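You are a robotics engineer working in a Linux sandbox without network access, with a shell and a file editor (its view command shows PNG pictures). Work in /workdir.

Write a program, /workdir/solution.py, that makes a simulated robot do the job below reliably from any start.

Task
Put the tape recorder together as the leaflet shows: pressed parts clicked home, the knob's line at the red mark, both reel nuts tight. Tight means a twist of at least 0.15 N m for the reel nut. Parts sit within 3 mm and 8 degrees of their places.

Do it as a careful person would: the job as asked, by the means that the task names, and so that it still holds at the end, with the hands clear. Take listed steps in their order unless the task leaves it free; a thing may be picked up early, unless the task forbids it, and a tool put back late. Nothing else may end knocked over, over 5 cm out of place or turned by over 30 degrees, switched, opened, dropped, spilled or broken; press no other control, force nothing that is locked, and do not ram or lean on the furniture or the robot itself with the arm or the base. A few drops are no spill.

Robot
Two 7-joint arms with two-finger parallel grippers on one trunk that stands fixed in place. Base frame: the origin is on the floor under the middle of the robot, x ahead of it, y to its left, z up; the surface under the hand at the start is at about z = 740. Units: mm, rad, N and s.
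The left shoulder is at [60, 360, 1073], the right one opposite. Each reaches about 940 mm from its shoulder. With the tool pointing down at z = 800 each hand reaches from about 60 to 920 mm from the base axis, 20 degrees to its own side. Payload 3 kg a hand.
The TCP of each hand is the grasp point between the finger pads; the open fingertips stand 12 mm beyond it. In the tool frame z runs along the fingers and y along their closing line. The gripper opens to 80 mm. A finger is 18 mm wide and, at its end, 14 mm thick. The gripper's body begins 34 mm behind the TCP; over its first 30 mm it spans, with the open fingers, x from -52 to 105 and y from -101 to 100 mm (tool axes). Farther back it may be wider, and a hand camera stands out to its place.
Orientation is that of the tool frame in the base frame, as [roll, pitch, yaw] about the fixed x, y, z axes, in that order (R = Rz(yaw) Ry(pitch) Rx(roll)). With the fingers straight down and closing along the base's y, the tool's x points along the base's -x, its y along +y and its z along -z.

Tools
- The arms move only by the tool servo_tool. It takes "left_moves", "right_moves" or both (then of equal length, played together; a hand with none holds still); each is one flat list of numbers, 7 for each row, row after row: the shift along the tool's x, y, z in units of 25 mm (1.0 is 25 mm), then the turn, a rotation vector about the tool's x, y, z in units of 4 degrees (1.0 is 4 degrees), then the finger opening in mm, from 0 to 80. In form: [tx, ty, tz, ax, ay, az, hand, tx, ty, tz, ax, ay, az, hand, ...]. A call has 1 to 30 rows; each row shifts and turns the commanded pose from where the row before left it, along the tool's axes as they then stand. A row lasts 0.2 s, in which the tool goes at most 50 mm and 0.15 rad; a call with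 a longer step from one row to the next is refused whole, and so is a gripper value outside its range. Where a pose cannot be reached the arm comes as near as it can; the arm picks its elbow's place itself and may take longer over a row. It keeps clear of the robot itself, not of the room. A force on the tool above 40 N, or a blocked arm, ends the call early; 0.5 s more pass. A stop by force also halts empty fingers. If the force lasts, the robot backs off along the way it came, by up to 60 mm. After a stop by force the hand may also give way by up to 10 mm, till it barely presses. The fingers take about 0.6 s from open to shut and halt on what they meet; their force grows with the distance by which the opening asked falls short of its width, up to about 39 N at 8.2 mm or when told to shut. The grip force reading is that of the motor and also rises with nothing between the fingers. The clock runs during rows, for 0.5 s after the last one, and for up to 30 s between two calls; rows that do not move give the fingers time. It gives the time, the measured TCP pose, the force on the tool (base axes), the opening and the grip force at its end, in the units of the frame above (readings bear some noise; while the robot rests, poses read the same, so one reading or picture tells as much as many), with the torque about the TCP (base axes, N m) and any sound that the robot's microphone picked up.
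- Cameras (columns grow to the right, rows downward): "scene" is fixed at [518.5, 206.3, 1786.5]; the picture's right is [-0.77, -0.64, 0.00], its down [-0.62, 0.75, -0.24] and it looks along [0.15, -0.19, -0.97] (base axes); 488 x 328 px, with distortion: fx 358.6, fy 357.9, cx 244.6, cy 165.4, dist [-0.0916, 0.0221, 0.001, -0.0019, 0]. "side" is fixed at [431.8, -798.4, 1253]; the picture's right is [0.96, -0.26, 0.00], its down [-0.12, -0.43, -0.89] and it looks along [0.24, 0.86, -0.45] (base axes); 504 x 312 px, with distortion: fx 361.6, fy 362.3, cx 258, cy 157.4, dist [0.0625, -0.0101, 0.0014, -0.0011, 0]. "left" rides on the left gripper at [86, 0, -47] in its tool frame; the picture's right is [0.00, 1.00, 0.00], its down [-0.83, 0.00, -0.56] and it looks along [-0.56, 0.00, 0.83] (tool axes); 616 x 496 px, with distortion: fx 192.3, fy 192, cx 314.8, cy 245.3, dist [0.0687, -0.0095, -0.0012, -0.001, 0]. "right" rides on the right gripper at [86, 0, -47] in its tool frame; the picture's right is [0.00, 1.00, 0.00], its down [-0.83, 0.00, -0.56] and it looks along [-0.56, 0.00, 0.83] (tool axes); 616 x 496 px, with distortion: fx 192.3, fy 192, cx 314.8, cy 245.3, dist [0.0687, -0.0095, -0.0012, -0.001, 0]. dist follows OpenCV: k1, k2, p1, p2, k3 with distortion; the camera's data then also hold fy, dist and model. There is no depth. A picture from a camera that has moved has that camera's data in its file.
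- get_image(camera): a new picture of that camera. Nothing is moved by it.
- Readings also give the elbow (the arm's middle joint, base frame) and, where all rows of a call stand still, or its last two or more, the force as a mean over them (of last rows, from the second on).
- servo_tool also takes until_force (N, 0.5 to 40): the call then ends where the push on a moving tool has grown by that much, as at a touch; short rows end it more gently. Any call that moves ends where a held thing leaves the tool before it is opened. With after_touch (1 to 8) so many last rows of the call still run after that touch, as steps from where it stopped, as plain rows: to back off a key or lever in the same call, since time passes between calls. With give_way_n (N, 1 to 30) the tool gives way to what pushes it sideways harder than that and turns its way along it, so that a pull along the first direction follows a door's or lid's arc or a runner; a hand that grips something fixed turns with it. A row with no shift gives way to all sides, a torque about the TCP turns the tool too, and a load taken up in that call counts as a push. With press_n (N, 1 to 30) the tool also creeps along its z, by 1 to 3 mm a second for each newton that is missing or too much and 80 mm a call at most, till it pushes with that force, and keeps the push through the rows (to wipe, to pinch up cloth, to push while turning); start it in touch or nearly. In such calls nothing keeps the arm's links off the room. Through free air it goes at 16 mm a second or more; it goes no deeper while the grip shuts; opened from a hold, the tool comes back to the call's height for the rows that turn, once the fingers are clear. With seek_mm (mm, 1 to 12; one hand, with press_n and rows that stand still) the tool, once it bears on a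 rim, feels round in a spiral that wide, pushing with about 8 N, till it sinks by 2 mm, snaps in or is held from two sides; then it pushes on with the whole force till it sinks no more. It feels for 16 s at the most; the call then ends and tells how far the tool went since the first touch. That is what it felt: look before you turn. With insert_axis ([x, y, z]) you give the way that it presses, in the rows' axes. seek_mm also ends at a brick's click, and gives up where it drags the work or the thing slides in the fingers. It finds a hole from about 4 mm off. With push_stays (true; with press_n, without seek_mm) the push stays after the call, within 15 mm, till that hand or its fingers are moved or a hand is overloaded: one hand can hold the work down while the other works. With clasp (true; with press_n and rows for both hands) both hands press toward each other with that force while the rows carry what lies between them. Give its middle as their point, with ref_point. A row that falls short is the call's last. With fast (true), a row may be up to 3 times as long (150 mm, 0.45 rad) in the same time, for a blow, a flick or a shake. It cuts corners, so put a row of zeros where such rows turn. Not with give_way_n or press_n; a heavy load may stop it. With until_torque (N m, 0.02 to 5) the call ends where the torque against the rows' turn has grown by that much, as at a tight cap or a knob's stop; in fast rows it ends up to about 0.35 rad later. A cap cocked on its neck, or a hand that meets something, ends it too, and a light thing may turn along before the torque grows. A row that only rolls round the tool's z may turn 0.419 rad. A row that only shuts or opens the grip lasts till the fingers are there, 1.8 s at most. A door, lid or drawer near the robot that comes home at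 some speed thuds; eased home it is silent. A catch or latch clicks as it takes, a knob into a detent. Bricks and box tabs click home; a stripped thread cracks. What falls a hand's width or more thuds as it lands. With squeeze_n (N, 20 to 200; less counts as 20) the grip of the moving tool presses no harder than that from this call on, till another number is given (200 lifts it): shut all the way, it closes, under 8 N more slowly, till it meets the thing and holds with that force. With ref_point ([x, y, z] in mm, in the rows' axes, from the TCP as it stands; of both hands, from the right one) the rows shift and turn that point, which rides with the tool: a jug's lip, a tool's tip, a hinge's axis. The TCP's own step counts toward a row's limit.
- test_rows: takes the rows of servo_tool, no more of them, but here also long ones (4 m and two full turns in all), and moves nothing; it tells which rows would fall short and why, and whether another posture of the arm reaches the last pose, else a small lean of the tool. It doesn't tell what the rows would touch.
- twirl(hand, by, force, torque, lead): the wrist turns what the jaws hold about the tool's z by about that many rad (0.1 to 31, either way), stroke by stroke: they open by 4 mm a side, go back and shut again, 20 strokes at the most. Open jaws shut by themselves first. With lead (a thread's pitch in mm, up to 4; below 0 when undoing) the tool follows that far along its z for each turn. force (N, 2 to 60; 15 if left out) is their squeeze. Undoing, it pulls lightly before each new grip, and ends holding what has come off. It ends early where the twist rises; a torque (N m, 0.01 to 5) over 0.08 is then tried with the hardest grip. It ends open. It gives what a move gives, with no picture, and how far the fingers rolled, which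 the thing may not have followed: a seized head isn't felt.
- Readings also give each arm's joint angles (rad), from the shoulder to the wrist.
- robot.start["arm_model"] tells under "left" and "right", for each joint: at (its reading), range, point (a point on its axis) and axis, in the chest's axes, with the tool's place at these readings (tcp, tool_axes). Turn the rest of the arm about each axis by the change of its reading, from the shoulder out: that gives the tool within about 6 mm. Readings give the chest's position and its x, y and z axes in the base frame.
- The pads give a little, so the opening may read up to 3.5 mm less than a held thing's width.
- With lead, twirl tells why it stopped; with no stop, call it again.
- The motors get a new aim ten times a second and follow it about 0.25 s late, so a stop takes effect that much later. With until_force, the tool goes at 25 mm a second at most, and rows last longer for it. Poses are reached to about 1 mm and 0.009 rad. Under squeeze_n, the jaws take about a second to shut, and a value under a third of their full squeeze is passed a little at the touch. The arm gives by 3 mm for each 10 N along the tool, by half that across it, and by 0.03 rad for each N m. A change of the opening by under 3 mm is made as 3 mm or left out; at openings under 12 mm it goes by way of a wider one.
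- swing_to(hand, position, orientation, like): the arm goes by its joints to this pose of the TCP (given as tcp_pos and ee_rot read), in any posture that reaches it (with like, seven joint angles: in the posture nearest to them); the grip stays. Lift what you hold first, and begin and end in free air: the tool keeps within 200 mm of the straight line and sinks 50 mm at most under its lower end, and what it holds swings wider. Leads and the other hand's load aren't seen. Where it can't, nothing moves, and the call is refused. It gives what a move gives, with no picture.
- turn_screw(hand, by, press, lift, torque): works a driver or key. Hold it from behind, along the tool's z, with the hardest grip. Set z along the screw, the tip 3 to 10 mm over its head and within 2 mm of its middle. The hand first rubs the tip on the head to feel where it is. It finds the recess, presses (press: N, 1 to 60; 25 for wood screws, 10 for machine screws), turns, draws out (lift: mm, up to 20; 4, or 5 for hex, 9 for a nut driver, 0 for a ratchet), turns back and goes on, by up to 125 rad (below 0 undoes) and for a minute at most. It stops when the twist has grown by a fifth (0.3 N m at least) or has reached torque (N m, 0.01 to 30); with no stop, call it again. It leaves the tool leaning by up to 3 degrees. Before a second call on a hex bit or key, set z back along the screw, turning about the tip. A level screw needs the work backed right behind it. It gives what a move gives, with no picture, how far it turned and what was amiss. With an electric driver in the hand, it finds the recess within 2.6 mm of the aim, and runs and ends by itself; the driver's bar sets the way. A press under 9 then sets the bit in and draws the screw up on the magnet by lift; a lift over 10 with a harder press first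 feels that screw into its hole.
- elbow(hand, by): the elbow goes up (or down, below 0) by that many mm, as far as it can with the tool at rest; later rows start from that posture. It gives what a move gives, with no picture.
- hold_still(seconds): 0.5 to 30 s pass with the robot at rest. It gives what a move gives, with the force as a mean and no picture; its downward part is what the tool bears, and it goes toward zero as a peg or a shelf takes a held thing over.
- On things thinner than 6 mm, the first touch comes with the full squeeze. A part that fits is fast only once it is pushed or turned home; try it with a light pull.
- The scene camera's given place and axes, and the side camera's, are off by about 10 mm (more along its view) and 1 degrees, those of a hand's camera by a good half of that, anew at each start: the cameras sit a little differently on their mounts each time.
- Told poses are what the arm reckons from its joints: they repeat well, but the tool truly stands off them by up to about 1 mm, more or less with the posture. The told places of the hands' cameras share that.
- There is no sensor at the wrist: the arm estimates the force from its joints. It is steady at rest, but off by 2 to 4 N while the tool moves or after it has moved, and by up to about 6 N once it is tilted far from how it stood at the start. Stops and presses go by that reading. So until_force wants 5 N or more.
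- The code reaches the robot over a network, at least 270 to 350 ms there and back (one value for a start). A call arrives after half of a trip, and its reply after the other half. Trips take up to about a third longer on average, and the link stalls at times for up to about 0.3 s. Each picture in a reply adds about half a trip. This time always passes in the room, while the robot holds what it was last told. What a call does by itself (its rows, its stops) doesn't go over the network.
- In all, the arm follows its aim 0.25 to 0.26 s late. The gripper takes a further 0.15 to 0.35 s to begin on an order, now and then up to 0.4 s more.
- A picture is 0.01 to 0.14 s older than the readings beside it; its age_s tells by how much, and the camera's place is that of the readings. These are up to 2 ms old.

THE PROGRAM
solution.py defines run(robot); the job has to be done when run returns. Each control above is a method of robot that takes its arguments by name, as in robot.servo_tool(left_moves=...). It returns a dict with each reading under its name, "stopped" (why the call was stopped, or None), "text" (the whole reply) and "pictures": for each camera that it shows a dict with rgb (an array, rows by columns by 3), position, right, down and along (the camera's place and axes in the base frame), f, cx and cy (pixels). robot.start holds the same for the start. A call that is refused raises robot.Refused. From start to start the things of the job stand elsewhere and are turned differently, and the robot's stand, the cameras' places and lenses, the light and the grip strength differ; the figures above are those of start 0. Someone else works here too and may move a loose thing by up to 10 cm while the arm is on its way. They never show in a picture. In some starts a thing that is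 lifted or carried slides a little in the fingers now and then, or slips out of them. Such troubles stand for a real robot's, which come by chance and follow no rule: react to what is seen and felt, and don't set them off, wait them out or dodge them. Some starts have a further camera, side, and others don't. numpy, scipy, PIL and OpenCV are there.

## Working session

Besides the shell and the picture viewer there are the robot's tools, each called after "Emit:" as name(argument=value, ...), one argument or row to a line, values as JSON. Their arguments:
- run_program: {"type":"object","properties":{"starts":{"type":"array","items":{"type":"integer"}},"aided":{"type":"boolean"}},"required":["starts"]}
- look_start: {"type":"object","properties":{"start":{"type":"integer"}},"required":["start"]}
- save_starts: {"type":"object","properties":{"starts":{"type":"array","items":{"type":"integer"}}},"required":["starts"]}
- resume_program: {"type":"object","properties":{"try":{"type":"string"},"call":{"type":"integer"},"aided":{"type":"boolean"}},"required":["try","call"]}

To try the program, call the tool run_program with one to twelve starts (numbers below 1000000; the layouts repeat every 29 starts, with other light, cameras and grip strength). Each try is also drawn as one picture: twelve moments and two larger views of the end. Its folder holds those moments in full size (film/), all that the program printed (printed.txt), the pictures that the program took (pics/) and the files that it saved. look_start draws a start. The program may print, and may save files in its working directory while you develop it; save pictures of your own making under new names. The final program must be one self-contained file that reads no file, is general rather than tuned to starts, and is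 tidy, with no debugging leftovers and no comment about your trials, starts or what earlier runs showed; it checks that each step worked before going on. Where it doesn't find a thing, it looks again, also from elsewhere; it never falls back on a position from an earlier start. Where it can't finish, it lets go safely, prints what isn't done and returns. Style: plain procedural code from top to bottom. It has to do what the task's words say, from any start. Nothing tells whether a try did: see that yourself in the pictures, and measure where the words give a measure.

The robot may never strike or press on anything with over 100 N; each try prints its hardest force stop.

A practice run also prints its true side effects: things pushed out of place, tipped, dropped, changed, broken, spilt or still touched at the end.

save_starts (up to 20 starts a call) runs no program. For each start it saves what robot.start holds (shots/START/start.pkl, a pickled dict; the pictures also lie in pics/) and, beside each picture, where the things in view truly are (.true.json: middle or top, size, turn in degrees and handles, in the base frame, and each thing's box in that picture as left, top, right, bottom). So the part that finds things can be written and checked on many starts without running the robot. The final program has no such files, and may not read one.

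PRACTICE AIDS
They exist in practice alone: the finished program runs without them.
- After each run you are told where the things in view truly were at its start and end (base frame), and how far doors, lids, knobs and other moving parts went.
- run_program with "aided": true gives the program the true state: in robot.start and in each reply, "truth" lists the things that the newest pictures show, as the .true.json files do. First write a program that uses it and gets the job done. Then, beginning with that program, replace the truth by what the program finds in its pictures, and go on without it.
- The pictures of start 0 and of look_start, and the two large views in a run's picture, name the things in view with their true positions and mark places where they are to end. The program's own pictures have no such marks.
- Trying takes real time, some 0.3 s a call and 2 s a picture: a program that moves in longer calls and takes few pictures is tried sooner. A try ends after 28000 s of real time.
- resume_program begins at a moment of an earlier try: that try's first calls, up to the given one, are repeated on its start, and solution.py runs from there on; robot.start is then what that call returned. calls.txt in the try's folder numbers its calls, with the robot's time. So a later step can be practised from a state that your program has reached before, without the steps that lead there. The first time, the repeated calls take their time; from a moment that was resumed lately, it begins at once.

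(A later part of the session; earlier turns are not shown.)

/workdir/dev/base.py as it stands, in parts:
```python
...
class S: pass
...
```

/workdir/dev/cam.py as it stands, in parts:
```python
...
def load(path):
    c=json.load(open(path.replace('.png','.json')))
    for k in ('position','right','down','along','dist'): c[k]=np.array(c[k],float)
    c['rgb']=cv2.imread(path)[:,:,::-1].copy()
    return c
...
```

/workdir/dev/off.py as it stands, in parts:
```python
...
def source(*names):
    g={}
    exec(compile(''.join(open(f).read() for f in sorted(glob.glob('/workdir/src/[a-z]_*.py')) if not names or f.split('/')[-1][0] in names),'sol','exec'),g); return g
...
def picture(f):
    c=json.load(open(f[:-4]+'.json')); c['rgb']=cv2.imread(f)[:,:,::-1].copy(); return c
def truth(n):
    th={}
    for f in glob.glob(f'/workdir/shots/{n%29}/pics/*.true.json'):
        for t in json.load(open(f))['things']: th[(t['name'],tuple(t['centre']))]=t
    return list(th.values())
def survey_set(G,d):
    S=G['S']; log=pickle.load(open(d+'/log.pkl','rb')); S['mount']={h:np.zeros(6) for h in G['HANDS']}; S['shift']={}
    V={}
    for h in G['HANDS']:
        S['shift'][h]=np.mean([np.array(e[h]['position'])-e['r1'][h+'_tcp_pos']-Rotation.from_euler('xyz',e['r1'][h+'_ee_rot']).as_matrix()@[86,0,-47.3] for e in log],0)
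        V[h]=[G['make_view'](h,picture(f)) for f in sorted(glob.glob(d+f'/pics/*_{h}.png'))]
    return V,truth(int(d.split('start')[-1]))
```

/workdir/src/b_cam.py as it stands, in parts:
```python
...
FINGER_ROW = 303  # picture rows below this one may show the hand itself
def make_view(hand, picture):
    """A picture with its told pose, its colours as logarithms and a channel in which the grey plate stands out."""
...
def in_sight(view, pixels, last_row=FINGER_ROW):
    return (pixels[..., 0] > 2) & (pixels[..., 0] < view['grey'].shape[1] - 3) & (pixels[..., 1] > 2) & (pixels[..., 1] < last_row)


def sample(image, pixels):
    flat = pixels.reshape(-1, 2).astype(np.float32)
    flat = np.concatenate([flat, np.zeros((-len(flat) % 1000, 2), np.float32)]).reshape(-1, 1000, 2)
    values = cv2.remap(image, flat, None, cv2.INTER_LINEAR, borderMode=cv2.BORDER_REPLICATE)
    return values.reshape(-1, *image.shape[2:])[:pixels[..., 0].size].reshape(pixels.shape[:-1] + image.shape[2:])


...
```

```bash
cd /workdir; ls; ls src dev runs; cat src/a_head.py; cat src/b_cam.py
```

```text
dev
pics
runs
shots
solution.py
src
start0
dev:
base.py
cal009.npz
calib0.py
cam.py
crops.py
feat.py
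lg.sh
m.png
m2.png
mont.py
off.py
q.py
r1.py
r2.py
r3.py
t0.py
t1.py
tmp
truthtab.py
v1.py

runs:
003_start0
004_start0
005_start0
006_start0
007_start0
008_start0
009_start0
010_start0
011_start0
012_start0
013_start0
014_start0
015_start0
016_start0
017_start1
017_start10
017_start19
017_start21
017_start22
017_start25
017_start26
017_start27
017_start3
017_start5
017_start7
017_start8

src:
a_head.py
b_cam.py
"""Assembles the tape recorder. Lengths are in mm and angles in degrees unless a name says otherwise."""
import cv2
import numpy as np
from scipy import ndimage
from scipy.optimize import least_squares
from scipy.spatial.transform import Rotation

HANDS = ('left', 'right')
SIDE = {'left': 1, 'right': -1}
TABLE_Z = 740.0
DECK_Z = 812.0

# The deck's frame: u runs to the right as seen from its front, v to its back.
CASE = np.array([145.0, 110.0])
PLATE = np.array([140.0, 105.0])
SPINDLES = ((-72, 42), (72, 42))
GUIDE_POSTS = ((-118, -50), (118, -50))
PINCH_POST = (58, -74)
CAPSTAN = (58, -55)
BRASS_PINS = ((-28, -55), (4, -55))
HEAD_SITE = (-12, -58.2)
KNOB_SHAFT = (-78, -84)
RED_MARK = (-78, -66.6)

S = {}  # everything the program knows: readings, aims, camera corrections, deck, parts


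def wrap(angle, near=0.0, period=360.0):
    return near + (angle - near + period / 2) % period - period / 2


def heading(angle):
    return np.array([np.cos(np.radians(angle)), np.sin(np.radians(angle))])


def bearing(vector):
    return np.degrees(np.arctan2(vector[1], vector[0]))


def turned(points, angle):
    c, s = heading(angle)
    return np.asarray(points, float) @ np.array([[c, s], [-s, c]])


def at_height(xy, z):
    xy = np.asarray(xy, float)
    return np.concatenate([xy, np.broadcast_to(z, xy.shape[:-1])[..., None]], -1)


def from_deck(deck, uv):
    return deck[:2] + turned(uv, deck[2])


def to_deck(deck, xy):
    return turned(np.asarray(xy, float) - deck[:2], -deck[2])


# ---------------------------------------------------------------- cameras

FINGER_ROW = 303  # picture rows below this one may show the hand itself


def make_view(hand, picture):
    """A picture with its told pose, its colours as logarithms and a channel in which the grey plate stands out."""
    rgb = cv2.GaussianBlur(picture['rgb'].astype(np.float32), (0, 0), 0.7)
    return dict(hand=hand, told=np.array(picture['position'], float),
                axes=np.array([picture['right'], picture['down'], picture['along']], float),
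                K=np.array([[picture['f'], 0, picture['cx']], [0, picture['fy'], picture['cy']], [0, 0, 1]]),
                dist=np.array(picture['dist'], float), log=np.log(rgb + 6), grey=rgb[..., 2] - 0.5 * rgb[..., 0])


def camera_pose(view, mount=None):
    mount = S['mount'][view['hand']] if mount is None else mount
    place = view['told'] - S['shift'][view['hand']] + mount[:3] @ view['axes']
    return place, Rotation.from_rotvec(mount[3:] / 100).as_matrix().T @ view['axes']


def project(view, points):
    """Pixels of points; those far outside the field of view get a place off the picture."""
    place, axes = camera_pose(view)
    q = (np.asarray(points, float) - place) @ axes.T
    ahead = q[..., 2] > 0.4 * np.linalg.norm(q, axis=-1)
    x, y = (np.where(ahead, q[..., i] / np.maximum(q[..., 2], 1e-6), -2.4) for i in (0, 1))
    k1, k2, p1, p2, k3 = view['dist']
    r2 = x * x + y * y
    scale = np.where(ahead, 1 + r2 * (k1 + r2 * (k2 + r2 * k3)), 1)
    bent = np.stack([x * scale + 2 * p1 * x * y + p2 * (r2 + 2 * x * x), y * scale + p1 * (r2 + 2 * y * y) + 2 * p2 * x * y], -1)
    return bent * np.diag(view['K'])[:2] + view['K'][:2, 2]


def sight_lines(view, pixels):
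    flat = cv2.undistortPointsIter(np.asarray(pixels, float).reshape(-1, 1, 2), view['K'], view['dist'], None, None, (3, 40, 1e-8))
    return np.c_[flat.reshape(-1, 2), np.ones(len(flat))]


def in_sight(view, pixels, last_row=FINGER_ROW):
    return (pixels[..., 0] > 2) & (pixels[..., 0] < view['grey'].shape[1] - 3) & (pixels[..., 1] > 2) & (pixels[..., 1] < last_row)


def sample(image, pixels):
    flat = pixels.reshape(-1, 2).astype(np.float32)
    flat = np.concatenate([flat, np.zeros((-len(flat) % 1000, 2), np.float32)]).reshape(-1, 1000, 2)
    values = cv2.remap(image, flat, None, cv2.INTER_LINEAR, borderMode=cv2.BORDER_REPLICATE)
    return values.reshape(-1, *image.shape[2:])[:pixels[..., 0].size].reshape(pixels.shape[:-1] + image.shape[2:])


def grid(low, high, step):
    return np.stack(np.meshgrid(*(np.arange(a, b + step / 2, step) for a, b in zip(low, high)), indexing='ij'), -1)


# ---------------------------------------------------------------- the deck

def search_deck(views):
    """Rough pose (x, y, heading of u, z) of the grey plate anywhere in front of the robot, or None."""
    step = 5.0
    cells = grid((400, -600), (1200, 600), step)
    total, count = np.zeros(cells.shape[:2], np.float32), np.zeros(cells.shape[:2], np.float32)
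    for view in views:
        pixels = project(view, at_height(cells, DECK_Z))
        log = sample(view['log'], pixels)
        seen = in_sight(view, pixels)
        plate = (log[..., 0] - log[..., 2] < 0.3) & (np.ptp(log, axis=-1) < 0.3) & (log[..., 1] > np.log(55))
        total += seen * (2.0 * plate - 1)
        count += seen
    evidence = total / (count + 0.5)
    best = (0.35, None)
    for angle in np.arange(-180, 0, 3.0):
        out = np.max(np.abs(turned(grid((-210, -210), (210, 210), step), -angle)) - PLATE, axis=-1)
        inside, border = out < -5, (out > 5) & (out < 30)
        score = cv2.filter2D(evidence, -1, (inside / inside.sum() - border / border.sum()).astype(np.float32) / 2)
        if score.max() > best[0]:
            best = (score.max(), np.r_[cells.reshape(-1, 2)[score.argmax()], angle, DECK_Z])
    return best[1]


def plate_edges(view, deck, reach):
    """Points of the plate's edges within reach pixels of where they should be: sight line, axis, side, pixels per mm."""
    found = []
    for axis in (0, 1):
        for side in (-1, 1):
            uv = np.zeros((int(PLATE[1 - axis] / 2) - 2, 2))
            uv[:, 1 - axis] = np.linspace(6 - PLATE[1 - axis], PLATE[1 - axis] - 6, len(uv))
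            uv[:, axis] = side * PLATE[axis]
            here, along, out = (project(view, at_height(from_deck(deck, uv + d), deck[3]))
                                for d in (0, np.eye(2)[1 - axis], side * np.eye(2)[axis]))
            seen = in_sight(view, here) & in_sight(view, along) & in_sight(view, out)
            if not seen.any():
                continue
            here, along, out = here[seen], (along - here)[seen], (out - here)[seen]
            normal = along[:, ::-1] * [1, -1] / np.linalg.norm(along, axis=1)[:, None]
            gain = (normal * out).sum(1)
            normal *= np.sign(gain)[:, None]
            steps = np.arange(-reach - 2, reach + 2.1, 0.25)
            profile = sample(view['grey'], here[:, None] + steps[:, None] * normal[:, None])
            fall = profile[:, :-8] - profile[:, 8:]
            peak = fall[:, 4:-4].argmax(1) + 4
            before, top, after = (fall[np.arange(len(peak)), peak + k] for k in (-3, 0, 3))
            good = (top > 10) & (top > before) & (top > after)
            if good.any():
                offset = steps[peak + 4] + 0.375 * (before - after) / np.minimum(before - 2 * top + after, -1e-6)
                lines = sight_lines(view, (here + offset[:, None] * normal)[good])
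                found.append(np.c_[lines, np.tile([axis, side], (len(lines), 1)), np.abs(gain[good])])
    return np.concatenate(found) if found else np.zeros((0, 6))


def edge_errors(view, edges, deck, mount):
    place, axes = camera_pose(view, mount)
    rays = edges[:, :3] @ axes
    uv = to_deck(deck, place[:2] + rays[:, :2] * ((deck[3] - place[2]) / rays[:, 2])[:, None])
    axis = edges[:, 3].astype(int)
    return (uv[np.arange(len(uv)), axis] * edges[:, 4] - PLATE[axis]) * edges[:, 5]


def calibrate(hand, sets, reaches):
    """Fits the camera's true seat on the hand to sets of (views, deck pose); gives the deck poses and the median error."""
    x = np.concatenate([S['mount'][hand]] + [deck for _, deck in sets])
    for reach in reaches:
        edges = [(6 + 4 * i, view, plate_edges(view, x[6 + 4 * i:10 + 4 * i], reach))
                 for i, (views, _) in enumerate(sets) for view in views]

        def errors(x):
            return np.concatenate([edge_errors(view, e, x[i:i + 4], x[:6]) for i, view, e in edges] + [x[:6] / 30])

        fit = least_squares(errors, x, loss='cauchy', f_scale=max(0.4, reach / 8))
        x = fit.x
        S['mount'][hand] = x[:6]
    return x[6:].reshape(-1, 4), np.median(np.abs(fit.fun))


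def fit_deck(views, deck, reaches):
    """Refines a deck pose; gives None unless edges of both directions bear it out."""
    for reach in reaches:
        edges = [(view, plate_edges(view, deck, reach)) for view in views]

        def errors(x, start=deck):
            return np.concatenate([edge_errors(view, e, x, None) for view, e in edges] + [(x - start) * [0.02, 0.02, 0.05, 1.0]])

        fit = least_squares(errors, deck, loss='cauchy', f_scale=max(0.4, reach / 8))
        deck = fit.x
    axis = np.concatenate([e[:, 3] for _, e in edges])[np.abs(fit.fun[:-4]) < 0.6]
    return deck if min((axis == 0).sum(), (axis == 1).sum()) >= 15 else None
```

```bash
cd /workdir; cat dev/off.py; cat dev/v1.py; cat dev/base.py; cat dev/t0.py; cat dev/t1.py
```

```text
import sys,glob,json,pickle,time,re
sys.path.insert(0,'/workdir/dev')
def source(*names):
    g={}
    exec(compile(''.join(open(f).read() for f in sorted(glob.glob('/workdir/src/[a-z]_*.py')) if not names or f.split('/')[-1][0] in names),'sol','exec'),g); return g
import numpy as np, cv2
from scipy.spatial.transform import Rotation
np.set_printoptions(precision=2,suppress=True,linewidth=200)
def picture(f):
    c=json.load(open(f[:-4]+'.json')); c['rgb']=cv2.imread(f)[:,:,::-1].copy(); return c
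def truth(n):
    th={}
    for f in glob.glob(f'/workdir/shots/{n%29}/pics/*.true.json'):
        for t in json.load(open(f))['things']: th[(t['name'],tuple(t['centre']))]=t
    return list(th.values())
def survey_set(G,d):
    S=G['S']; log=pickle.load(open(d+'/log.pkl','rb')); S['mount']={h:np.zeros(6) for h in G['HANDS']}; S['shift']={}
    V={}
    for h in G['HANDS']:
        S['shift'][h]=np.mean([np.array(e[h]['position'])-e['r1'][h+'_tcp_pos']-Rotation.from_euler('xyz',e['r1'][h+'_ee_rot']).as_matrix()@[86,0,-47.3] for e in log],0)
        V[h]=[G['make_view'](h,picture(f)) for f in sorted(glob.glob(d+f'/pics/*_{h}.png'))]
    return V,truth(int(d.split('start')[-1]))
from off import *
G=source('a','b'); S=G['S']; out={}
for d in sorted(glob.glob('/workdir/runs/017_*')):
    V,T=survey_set(G,d); t=[t for t in T if t['name']=='tape recorder'][0]; t0=time.time()
    deck=G['search_deck'](V['left'][:2]+V['right'][:2]); print(d[-8:],t['centre'],t['yaw'],'coarse',deck)
    ds={}
    for h in V:
        q,e=G['calibrate'](h,[(V[h],deck)],(18,8,3,2)); ds[h]=q[0]; print('   ',h,S['mount'][h],q[0],'err %.2f'%e,'t %.1f'%(time.time()-t0))
    out[d]=(dict(S['mount']),ds)
pickle.dump(out,open('/workdir/dev/cal017.pkl','wb'))
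import numpy as np, cv2, time
from scipy.spatial.transform import Rotation as Rot
L='left';Rr='right'
SH={L:np.array([60,360,1073.]),Rr:np.array([60,-360,1073.])}
class S: pass
CMD={}
def rot(yaw=0., pitch=0.):
    return Rot.from_euler('ZY',[yaw,-pitch],degrees=True).as_matrix()@np.diag([-1.,1,-1])
def pose(h):
    return np.array(S.r[h+'_tcp_pos'],float), Rot.from_euler('xyz',S.r[h+'_ee_rot']).as_matrix()
def yaw_of(R,near):
    a=np.degrees(np.arctan2(-R[0,1],R[1,1])); return near+(a-near+180)%360-180
def sync(h,g=None):
    p,R=pose(h); old=CMD.get(h)
    if old: near=old['yaw']
    else:
        az=np.degrees(np.arctan2(*(p-SH[h])[1::-1])); near=az+np.degrees(S.r[h+'_joint angles'][6])*(1 if h==L else -1)
    CMD[h]=dict(p=p,R=R,yaw=yaw_of(R,near),g=old['g'] if old else (80 if S.r[h+'_grip_force']<5 and S.r[h+'_grip_width']>79 else (0 if S.r[h+'_grip_force']>10 else S.r[h+'_grip_width'])))
    if g is not None: CMD[h]['g']=g
def init(robot):
    S.robot=robot;S.r=robot.start;sync(L);sync(Rr)
def rows_to(h,p1,yaw=None,pitch=None,g=None,step=40.,n=None):
    c=CMD[h]; p1=np.array(p1,float)
    if yaw is None: yaw=c['yaw']
    if g is None: g=c['g']
    T0=Rot.from_matrix(rot(c['yaw']).T@c['R'])
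    T1=T0 if pitch is None else Rot.from_matrix(rot(0).T@rot(0,pitch))
    dT=(T0.inv()*T1).as_rotvec()
    if n is None: n=max(1,int(np.ceil(max(np.linalg.norm(p1-c['p'])/step,np.hypot(np.radians(yaw-c['yaw']),np.linalg.norm(dT))/0.135))))
    rows=[];p,R=c['p'],c['R']
    for i in range(1,n+1):
        s=i/n; q=c['p']+s*(p1-c['p']); Q=rot(c['yaw']+s*(yaw-c['yaw']))@(T0*Rot.from_rotvec(dT*s)).as_matrix()
        rows.append([*(R.T@(q-p)/25),*(Rot.from_matrix(R.T@Q).as_rotvec(degrees=True)/4),g]); p,R=q,Q
    CMD[h]=dict(p=p,R=R,yaw=yaw,g=g)
    return rows
def show(tag,h):
    r=S.r
    extra=[l for l in r['text'].split('\n') if not l.startswith(('time','left_','right_','chest','left joints','right joints','stops so','truth'))]
    print(tag,h[0],'t',r['time'],'p',r[h+'_tcp_pos'],'rot',r[h+'_ee_rot'],'F',r[h+'_force'],'T',r[h+'_ft_torque'],'w',r[h+'_grip_width'],r[h+'_grip_force'],*extra)
def play(rows,tag='',**kw):
    n=max(len(r) for r in rows.values())
    for h,r in rows.items():
        while len(r)<n: r.append([0]*6+[r[-1][6]])
    for i in range(0,n,30):
        S.r=S.robot.servo_tool(**{h+'_moves':[float(v) for row in r[i:i+30] for v in row] for h,r in rows.items()},**kw)
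        if S.r['stopped'] or 'out of reach' in S.r['text'] or 'press_n' in kw:
            for h in ((L,Rr) if S.r['stopped'] else rows): sync(h)
            break
    for h in rows: show(tag,h)
def go(h,p,yaw=None,pitch=None,g=None,step=40.,**kw):
    play({h:rows_to(h,p,yaw,pitch,g,step)},'go %s'%np.round(p,1),**kw)
def via(h,*way,**kw):
    play({h:[r for w in way for r in rows_to(h,*w)]},'via %s'%np.round(way[-1][0],1),**kw)
def grip(h,g,**kw):
    CMD[h]['g']=g; play({h:[[0]*6+[g]]},'grip %s'%g,**kw)
def pic(c):
    r=S.robot.get_image(camera=c); S.truth=r.get('truth'); return r['pictures'][c]
def fine(h,p,tol=0.35,tries=6):
    p=np.array(p,float)
    for i in range(tries):
        e=p-pose(h)[0]
        if np.linalg.norm(e[:2])<tol: break
        go(h,CMD[h]['p']+e*0.8)

def shift2(d,n,g=None):
    play({h:rows_to(h,CMD[h]['p']+d,g=g,n=n) for h in (L,Rr)},'both %s'%d)
def take(h,xy,yaw,w,pitch=0,z=753.7,up=830):
    via(h,([*CMD[h]['p'][:2],max(up,CMD[h]['p'][2])],),([*xy,up],yaw,pitch,min(80,w+16)))
    via(h,([*xy,z+15],),([*xy,z],None,None,None,8)); fine(h,[*xy,z],0.5); grip(h,0)
def put(h,xy,yaw,w,z=753.7,up=790):
    via(h,([*CMD[h]['p'][:2],up],None,None,None,15),([*xy,up],yaw),([*xy,z+8],None,None,None,15),([*xy,z+.3],None,None,None,4)); grip(h,min(80,w+12))
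    go(h,[*xy,850])

DK=np.array([738.4,4.2]); DA=-91.35; DZ=811.7
def site(u,v):
    a=np.radians(DA); return DK+u*np.array([np.cos(a),np.sin(a)])+v*np.array([-np.sin(a),np.cos(a)])
def truth(h,name,near):
    pic(h); ts=[t for t in S.truth if t['name']==name]
    if not ts: pic('scene'); ts=[t for t in S.truth if t['name']==name]
    t=min(ts,key=lambda t:np.hypot(*(np.array(t['centre'][:2])-near))); print('TRUTH',t['name'],t['centre'],t['yaw'],t['tilt']); return np.array(t['centre'][:2]),t['yaw']
def still(h,n=3): play({h:[[0]*6+[CMD[h]['g']]]*n},'still')
def down(h,dz,f=8,step=2,**kw): go(h,CMD[h]['p']-[0,0,dz],step=step,until_force=f,**kw)
def press(h,f,n=8,**kw): play({h:[[0]*6+[CMD[h]['g']]]*n},'press %s'%f,press_n=f,**kw)
def wrap(a,c=0,m=360): return c+(a-c+m/2)%m-m/2
def fetch(h,name,xy,w,yawfn=lambda y:0,twice=False,z=753.7):
    xy=np.array(xy,float); yaw=0
    via(h,([*CMD[h]['p'][:2],max(890,CMD[h]['p'][2])],),([*xy,890],0,0,min(80,w+14)))
    for k in range(4):
        q,y=truth(h,name,xy); 
        if k and np.hypot(*(q-xy))<2: break
        xy=q; yaw=yawfn(y); via(h,([*xy,850],yaw+(twice or 0)),([*xy,782],))
    go(h,[*xy,z],step=10); fine(h,[*xy,z],0.4); grip(h,0)
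    if twice:
        grip(h,min(80,w+10)); via(h,([*xy,z+22],),([*xy,z+22],yaw),([*xy,z],None,None,None,8)); fine(h,[*xy,z],0.4); grip(h,0)
    return y
def bring(h,uv,yaw,z,up=865):
    q=site(*uv); via(h,([*CMD[h]['p'][:2],up],None,None,None,25),([*q,up],yaw),([*q,z],None,None,None,8)); fine(h,[*q,z],0.3); pic(h)
def leave(h,w,name):
    grip(h,min(80,w+10)); go(h,CMD[h]['p']+[0,0,45],step=15); truth(h,name,CMD[h]['p'][:2])
def unload(h):
    for k in range(4):
        f=S.r[h+'_force'][2]
        if f<3.5: break
        go(h,CMD[h]['p']+[0,0,f*0.45],step=5)
    sync(h)
def leave(h,w,name):
    unload(h); grip(h,min(80,w+10)); go(h,CMD[h]['p']+[0,0,45],step=15); still(h,1); sync(h); truth(h,name,CMD[h]['p'][:2])
def mount(h,name,xy,w,fn,uv,yawfn,z,dz,forces,twice=False,seek=None):
    for k in range(2):
        y=fetch(h,name,xy,w,fn,twice); xy=CMD[h]['p'][:2].copy()
        q=site(*uv); via(h,([*xy,872],None,None,None,25),([*q,872],yawfn(CMD[h]['yaw'],y)),([*q,z],None,None,None,8))
        if not S.r['stopped']: break
    else: return
    fine(h,[*q,z],0.45,3); pic(h)
    down(h,dz,6,1)
    if seek: press(h,forces[0],seek_mm=seek)
    for f in forces: press(h,f,5)
    pic(h); leave(h,w,name)
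import pickle
def run(robot):
    init(robot); log=[]
    ts={t['name']:t for t in robot.start.get('truth',[])}
    y0=ts['tape recorder']['centre'][1] if 'tape recorder' in ts else 0
    for x,y,z,yaw in ((620,230,960,0),(690,175,945,65),(750,230,950,0),(750,200,940,-60),(720,135,930,-115),(690,230,940,-170)):
        rows={}
        for h,s in ((L,1),(Rr,-1)):
            p=np.array([x,y0+s*y,z],float)
            while np.hypot(*(p-SH[h])[:2])>790: p[0]-=5
            rows[h]=rows_to(h,p,yaw*s,0,80,45)+[[0]*6+[80]]
        play(rows); r0=dict(S.r); a=pic(L); b=pic(Rr); r1=robot.hold_still(seconds=0.5)
        log.append(dict(r0=r0,r1=dict(r1),left={k:v for k,v in a.items() if k!='rgb'},right={k:v for k,v in b.items() if k!='rgb'}))
    pickle.dump(log,open('log.pkl','wb'))
    print(robot.test_rows(left_moves=[-10,0,0,0,0,0,80,20,0,0,0,0,0,80]))
```

```bash
cd /workdir; cat dev/mont.py; ls runs/017_start1/pics; python dev/mont.py runs/017_start1/pics 4 0.75 0 0 616 400 '*_left.png' '*_right.png' ; ls runs/017_start1
```

```text
import sys,cv2,numpy as np,glob
# mont.py dir cols scale x0 y0 x1 y1 names...
d=sys.argv[1]; cols=int(sys.argv[2]); s=float(sys.argv[3]); x0,y0,x1,y1=map(int,sys.argv[4:8])
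fs=[]
for n in sys.argv[8:]: fs+=sorted(glob.glob(f'{d}/{n}.png'))
ims=[]
for f in fs:
    i=cv2.imread(f); c=np.zeros((max(y1,i.shape[0]),max(x1,i.shape[1]),3),np.uint8); c[:i.shape[0],:i.shape[1]]=i
    i=cv2.resize(c[y0:y1,x0:x1],None,fx=s,fy=s,interpolation=cv2.INTER_CUBIC if s>1 else cv2.INTER_AREA)
    cv2.putText(i,f.split('/')[-1][:-4],(3,14),0,0.5,(0,255,255),1); ims.append(i)
while len(ims)%cols: ims.append(ims[0]*0)
cv2.imwrite('/workdir/dev/m.png',np.vstack([np.hstack(ims[i:i+cols]) for i in range(0,len(ims),cols)]))
000_left.json
000_left.png
000_right.json
000_right.png
000_scene.json
000_scene.png
000_side.json
000_side.png
002_left.json
002_left.png
003_right.json
003_right.png
007_left.json
007_left.png
008_right.json
008_right.png
012_left.json
012_left.png
013_right.json
013_right.png
016_left.json
016_left.png
018_right.json
018_right.png
021_left.json
021_left.png
022_right.json
022_right.png
026_left.json
026_left.png
027_right.json
027_right.png
calls.txt
film
film.png
log.pkl
pics
printed.txt
solution.pyTraceback (most recent call last):
  File "/workdir/dev/mont.py", line 12, in <module>
    cv2.imwrite('/workdir/dev/m.png',np.vstack([np.hstack(ims[i:i+cols]) for i in range(0,len(ims),cols)]))
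                                     ~~~~~~~~~^^^^^^^^^^^^^^^^^^^^^^^^^^^^^^^^^^^^^^^^^^^^^^^^^^^^^^^^^^^^
    return _nx.concatenate(arrs, 0, dtype=dtype, casting=casting)
           ~~~~~~~~~~~~~~~^^^^^^^^^^^^^^^^^^^^^^^^^^^^^^^^^^^^^^^
ValueError: need at least one array to concatenate
```

View /workdir/dev/m.png

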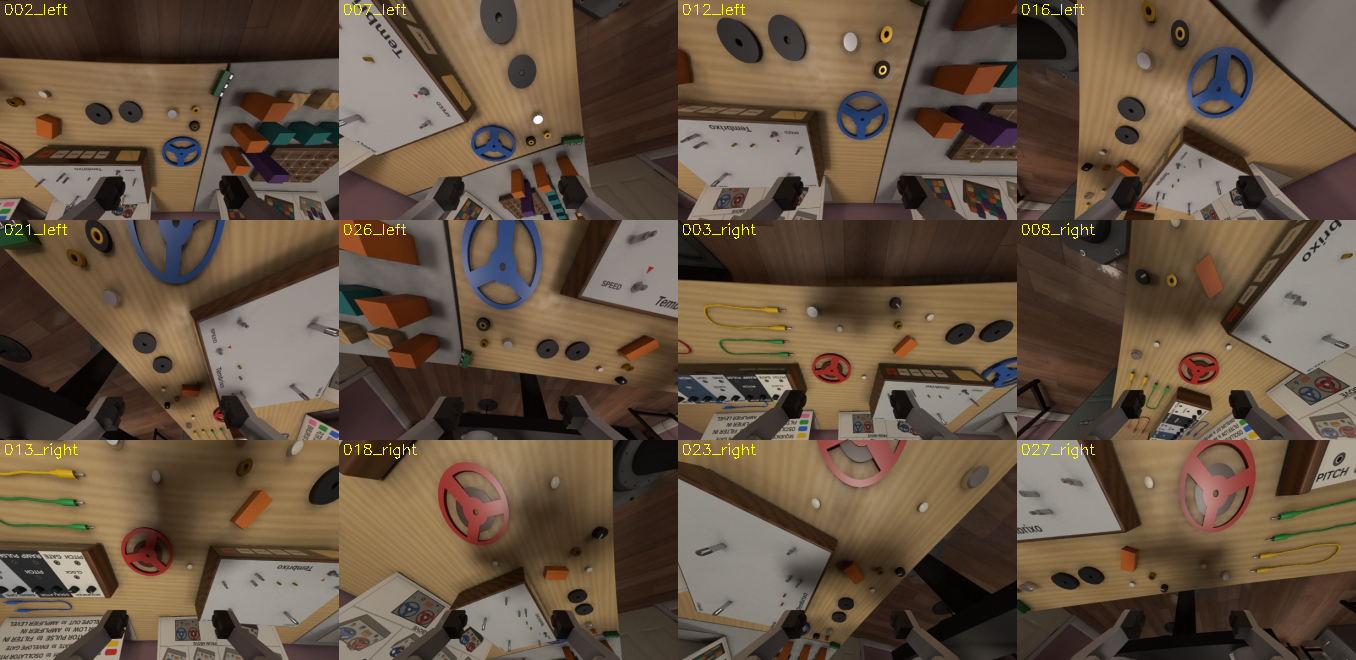

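```bash
cd /workdir; python dev/mont.py runs/017_start1/pics 4 0.6 0 0 616 400 '*_left' '*_right'; cat > dev/q.py <<'E'
from off import *
G=source('a','b'); S=G['S']
for d in sorted(glob.glob('/workdir/runs/017_*')):
    V,T=survey_set(G,d); t=[t for t in T if t['name']=='tape recorder'][0]
    deck=np.array([*t['centre'][:2],t['yaw'],812.]); o=[]
    for h in V:
        P=[];W=[]
        for v in V[h]:
            px=G['project'](v,G['at_height'](G['from_deck'](deck,G['grid']((-120,-90),(120,90),10).reshape(-1,2)),812)); ok=G['in_sight'](v,px)
            P.append(G['sample'](v['log'],px)[ok])
            px=G['project'](v,G['at_height'](G['from_deck'](deck,G['grid']((-250,-300),(250,-150),10).reshape(-1,2)),740)); ok=G['in_sight'](v,px)
            W.append(G['sample'](v['log'],px)[ok])
        P=np.concatenate(P);W=np.concatenate(W)
        f=lambda P:(np.exp(np.percentile(P[:,1],[5,50,95])).round(),np.median(P[:,0]-P[:,2]).round(2),np.median(P[:,1]-P[:,2]).round(2))
        print(d[-7:],h[0],'plate',*f(P),'wood',*f(W))
E
cd dev; python q.py
```

```text
_start1 l plate [111. 151. 172.] -0.01 -0.02 wood [ 57. 129. 151.] 0.45 0.28
_start1 r plate [117. 168. 177.] 0.0 -0.01 wood [ 35. 119. 148.] 0.5 0.31
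start10 l plate [101. 139. 160.] 0.07 0.04 wood [ 41. 108. 127.] 0.54 0.34
start10 r plate [ 99. 149. 164.] 0.07 0.04 wood [ 31. 102. 132.] 0.58 0.37
start19 l plate [124. 171. 178.] 0.08 0.06 wood [ 59. 139. 165.] 0.55 0.37
start19 r plate [113. 154. 165.] 0.09 0.06 wood [ 43. 115. 148.] 0.61 0.4
start21 l plate [105. 150. 158.] 0.05 0.04 wood [ 47. 122. 141.] 0.53 0.34
start21 r plate [109. 135. 145.] 0.02 0.03 wood [ 37.  97. 125.] 0.53 0.35
start22 l plate [105. 155. 164.] 0.09 0.04 wood [ 50. 119. 141.] 0.56 0.34
start22 r plate [ 96. 150. 162.] 0.07 0.05 wood [ 36. 103. 130.] 0.59 0.38
start25 l plate [109. 148. 162.] 0.21 0.12 wood [ 48. 116. 136.] 0.68 0.41
start25 r plate [ 91. 134. 144.] 0.23 0.14 wood [ 33.  93. 114.] 0.75 0.47
start26 l plate [ 98. 134. 150.] 0.13 0.07 wood [ 47. 120. 159.] 0.59 0.37
start26 r plate [ 96. 140. 156.] 0.04 0.03 wood [ 37. 109. 161.] 0.53 0.35
start27 l plate [101. 141. 153.] 0.11 0.08 wood [ 50. 120. 142.] 0.58 0.38
start27 r plate [ 84. 127. 142.] 0.26 0.12 wood [ 36. 100. 138.] 0.76 0.45
_start3 l plate [121. 161. 174.] 0.01 0.01 wood [ 53. 133. 152.] 0.49 0.33
_start3 r plate [101. 141. 149.] -0.21 -0.07 wood [ 43. 104. 138.] 0.31 0.27
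_start5 l plate [101. 124. 139.] 0.09 0.06 wood [ 45. 112. 134.] 0.55 0.36
_start5 r plate [ 95. 122. 146.] 0.05 0.05 wood [ 40. 103. 137.] 0.56 0.38
_start7 l plate [143. 171. 186.] 0.1 0.08 wood [ 48. 147. 176.] 0.19 0.13
_start7 r plate [106. 147. 164.] 0.15 0.08 wood [ 95. 132. 154.] 0.22 0.13
_start8 l plate [118. 156. 164.] -0.01 -0.02 wood [ 49. 116. 135.] 0.46 0.28
_start8 r plate [128. 162. 168.] -0.01 -0.01 wood [ 46. 111. 157.] 0.48 0.3
```

View /workdir/dev/m.png

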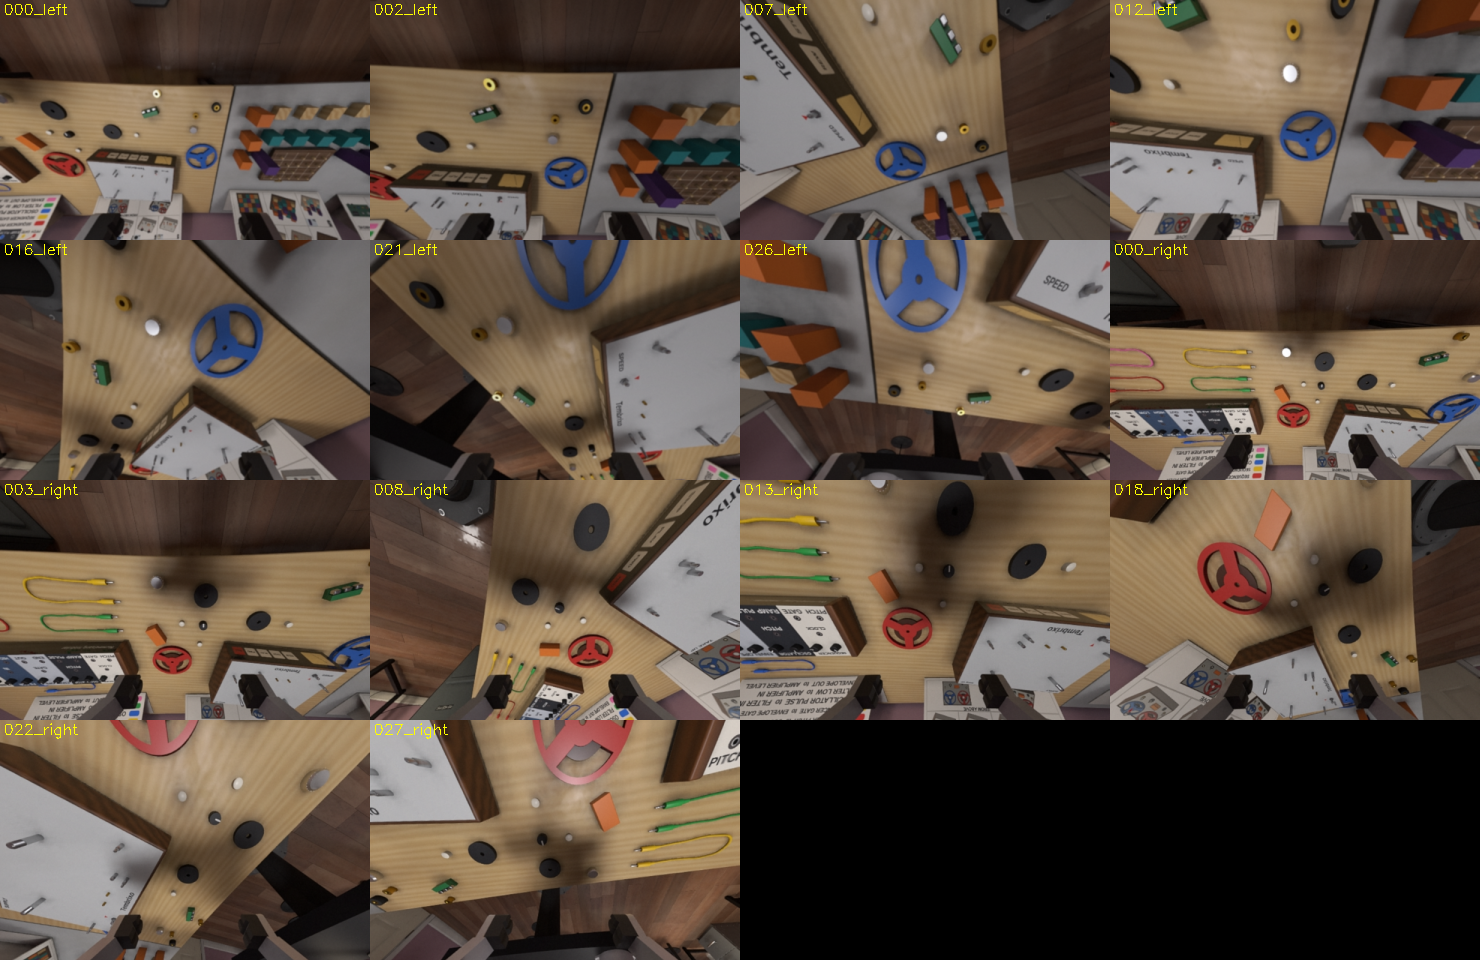

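```bash
cd /workdir; python - <<'E'
import re
s=open('src/b_cam.py').read()
s=s.replace('''def make_view(hand, picture):
    """A picture with its told pose, its colours as logarithms and a channel in which the grey plate stands out."""
    rgb = cv2.GaussianBlur(picture['rgb'].astype(np.float32), (0, 0), 0.7)
    return dict(hand=hand, told=np.array(picture['position'], float),''','''def make_view(camera, picture):
    """A picture with its told pose, its colours as logarithms and a channel in which the grey plate stands out."""
    rgb = cv2.GaussianBlur(picture['rgb'].astype(np.float32), (0, 0), 0.7)
    return dict(camera=camera, told=np.array(picture['position'], float), rows=FINGER_ROW if camera in HANDS else len(rgb) - 3,''')
s=s.replace('''    mount = S['mount'][view['hand']] if mount is None else mount
    place = view['told'] - S['shift'][view['hand']] + mount[:3] @ view['axes']
''','''    if view['camera'] not in HANDS:
        return view['told'], view['axes']
    mount = S['mount'][view['camera']] if mount is None else mount
    place = view['told'] - S['shift'][view['camera']] + mount[:3] @ view['axes']
''')
s=s.replace('''def in_sight(view, pixels, last_row=FINGER_ROW):
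    return (pixels[..., 0] > 2) & (pixels[..., 0] < view['grey'].shape[1] - 3) & (pixels[..., 1] > 2) & (pixels[..., 1] < last_row)''','''def in_sight(view, pixels):
    return (pixels[..., 0] > 2) & (pixels[..., 0] < view['grey'].shape[1] - 3) & (pixels[..., 1] > 2) & (pixels[..., 1] < view['rows'])''')
s=s.replace('''        log = sample(view['log'], pixels)
        seen = in_sight(view, pixels)
        plate = (log[..., 0] - log[..., 2] < 0.3) & (np.ptp(log, axis=-1) < 0.3) & (log[..., 1] > np.log(55))
        total += seen * (2.0 * plate - 1)
''','''        log = sample(view['log'], pixels)
        seen = in_sight(view, pixels)
        if not seen.any():
            continue
        warmth = log[..., 0] - log[..., 2]
        plate = (warmth < np.percentile(warmth[seen], 80) - 0.3) & (log[..., 2] > np.percentile(log[..., 2][seen], 98) - 0.5)
        total += seen * (2.0 * plate - 1)
''')
s=s.replace("    return best[1]\n","    S['dbg']=best[0],evidence\n    return best[1]\n").replace("best = (0.35, None)","best = (0.1, None)")
open('src/b_cam.py','w').write(s)
E
cat > dev/q.py <<'E'
from off import *
G=source('a','b'); S=G['S']; S['mount']={h:np.zeros(6) for h in G['HANDS']}; S['shift']={h:np.zeros(3) for h in G['HANDS']}
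ims=[]
for n in range(29):
    st=pickle.load(open(f'/workdir/shots/{n}/start.pkl','rb')); t=[t for t in truth(n) if t['name']=='tape recorder'][0]
    V=[G['make_view'](c,p) for c,p in st['pictures'].items() if c!='side']
    d=G['search_deck'](V); print(n,list(st['pictures']),t['centre'],t['yaw'],d[:3]-[*t['centre'][:2],t['yaw']],round(float(S['dbg'][0]),2))
    ims.append(((S['dbg'][1]+1)*127).astype(np.uint8)[::-1,::-1])
ims.append(ims[0]*0)
cv2.imwrite('m.png',np.vstack([np.hstack(ims[i:i+6]) for i in range(0,30,6)]))
E
cd dev; python q.py
```

```text
0 ['scene', 'right', 'left', 'side'] [866.0, 5.0, 792.0] -90.0 [ 4. -5.  0.] 0.7
1 ['scene', 'right', 'left', 'side'] [883.0, 26.0, 792.0] -97.0 [ -8. -11.   1.] 0.67
2 ['scene', 'right', 'left', 'side'] [858.0, -31.0, 792.0] -94.0 [-18.  -4.   4.] 0.59
3 ['scene', 'right', 'left', 'side'] [871.0, 13.0, 792.0] -90.0 [-1. -3.  0.] 0.67
4 ['scene', 'right', 'left', 'side'] [876.0, 8.0, 792.0] -98.0 [-6. 32.  2.] 0.66
5 ['scene', 'right', 'left', 'side'] [864.0, 65.0, 792.0] -89.0 [-4. -5. -1.] 0.68
6 ['scene', 'right', 'left', 'side'] [882.0, -29.0, 792.0] -91.0 [8. 9. 1.] 0.68
7 ['scene', 'right', 'left', 'side'] [879.0, -55.0, 792.0] 92.0 [ -39.  -15. -182.] 0.61
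8 ['scene', 'right', 'left', 'side'] [894.0, 115.0, 792.0] -88.0 [-4. 10. -2.] 0.67
9 ['scene', 'right', 'left', 'side'] [858.0, -48.0, 792.0] -91.0 [2. 3. 1.] 0.66
10 ['scene', 'right', 'left', 'side'] [851.0, 79.0, 792.0] -93.0 [-1.  1. -3.] 0.51
11 ['scene', 'right', 'left', 'side'] [886.0, 106.0, 792.0] -88.0 [-1. -1. -2.] 0.67
12 ['scene', 'right', 'left', 'side'] [876.0, 19.0, 792.0] -90.0 [-11.  -9.   0.] 0.69
13 ['scene', 'right', 'left', 'side'] [843.0, 7.0, 792.0] -87.0 [-3.  3.  0.] 0.73
14 ['scene', 'right', 'left', 'side'] [872.0, 49.0, 792.0] -94.0 [-7. -9.  1.] 0.63
15 ['scene', 'right', 'left', 'side'] [862.0, 1.0, 792.0] -94.0 [-12.   4.   1.] 0.71
16 ['scene', 'right', 'left', 'side'] [855.0, 10.0, 792.0] -90.0 [10.  5.  0.] 0.63
17 ['scene', 'right', 'left', 'side'] [868.0, 9.0, 792.0] -87.0 [-18.  41.   3.] 0.65
18 ['scene', 'right', 'left', 'side'] [873.0, -31.0, 792.0] -89.0 [ 7. -4. -1.] 0.74
19 ['scene', 'right', 'left', 'side'] [899.0, 19.0, 792.0] -90.0 [-4. -9.  0.] 0.67
20 ['scene', 'right', 'left', 'side'] [899.0, 78.0, 792.0] -84.0 [6. 2. 0.] 0.66
21 ['scene', 'right', 'left', 'side'] [877.0, -24.0, 792.0] -83.0 [-7.  4.  2.] 0.72
22 ['scene', 'right', 'left', 'side'] [867.0, 68.0, 792.0] -93.0 [-7. -3. -3.] 0.56
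23 ['scene', 'right', 'left', 'side'] [901.0, 95.0, 792.0] -87.0 [ -1. -10.  -3.] 0.62
24 ['scene', 'right', 'left', 'side'] [852.0, 7.0, 792.0] -91.0 [-22.  -2.   1.] 0.72
25 ['scene', 'right', 'left', 'side'] [880.0, 72.0, 792.0] -92.0 [10. -2.  2.] 0.71
26 ['scene', 'right', 'left', 'side'] [872.0, -93.0, 792.0] -95.0 [-7.  3. -1.] 0.66
27 ['scene', 'right', 'left', 'side'] [873.0, -44.0, 792.0] -89.0 [ 2. -1.  2.] 0.67
28 ['scene', 'right', 'left', 'side'] [883.0, 67.0, 792.0] -93.0 [-3. 13.  3.] 0.49
```

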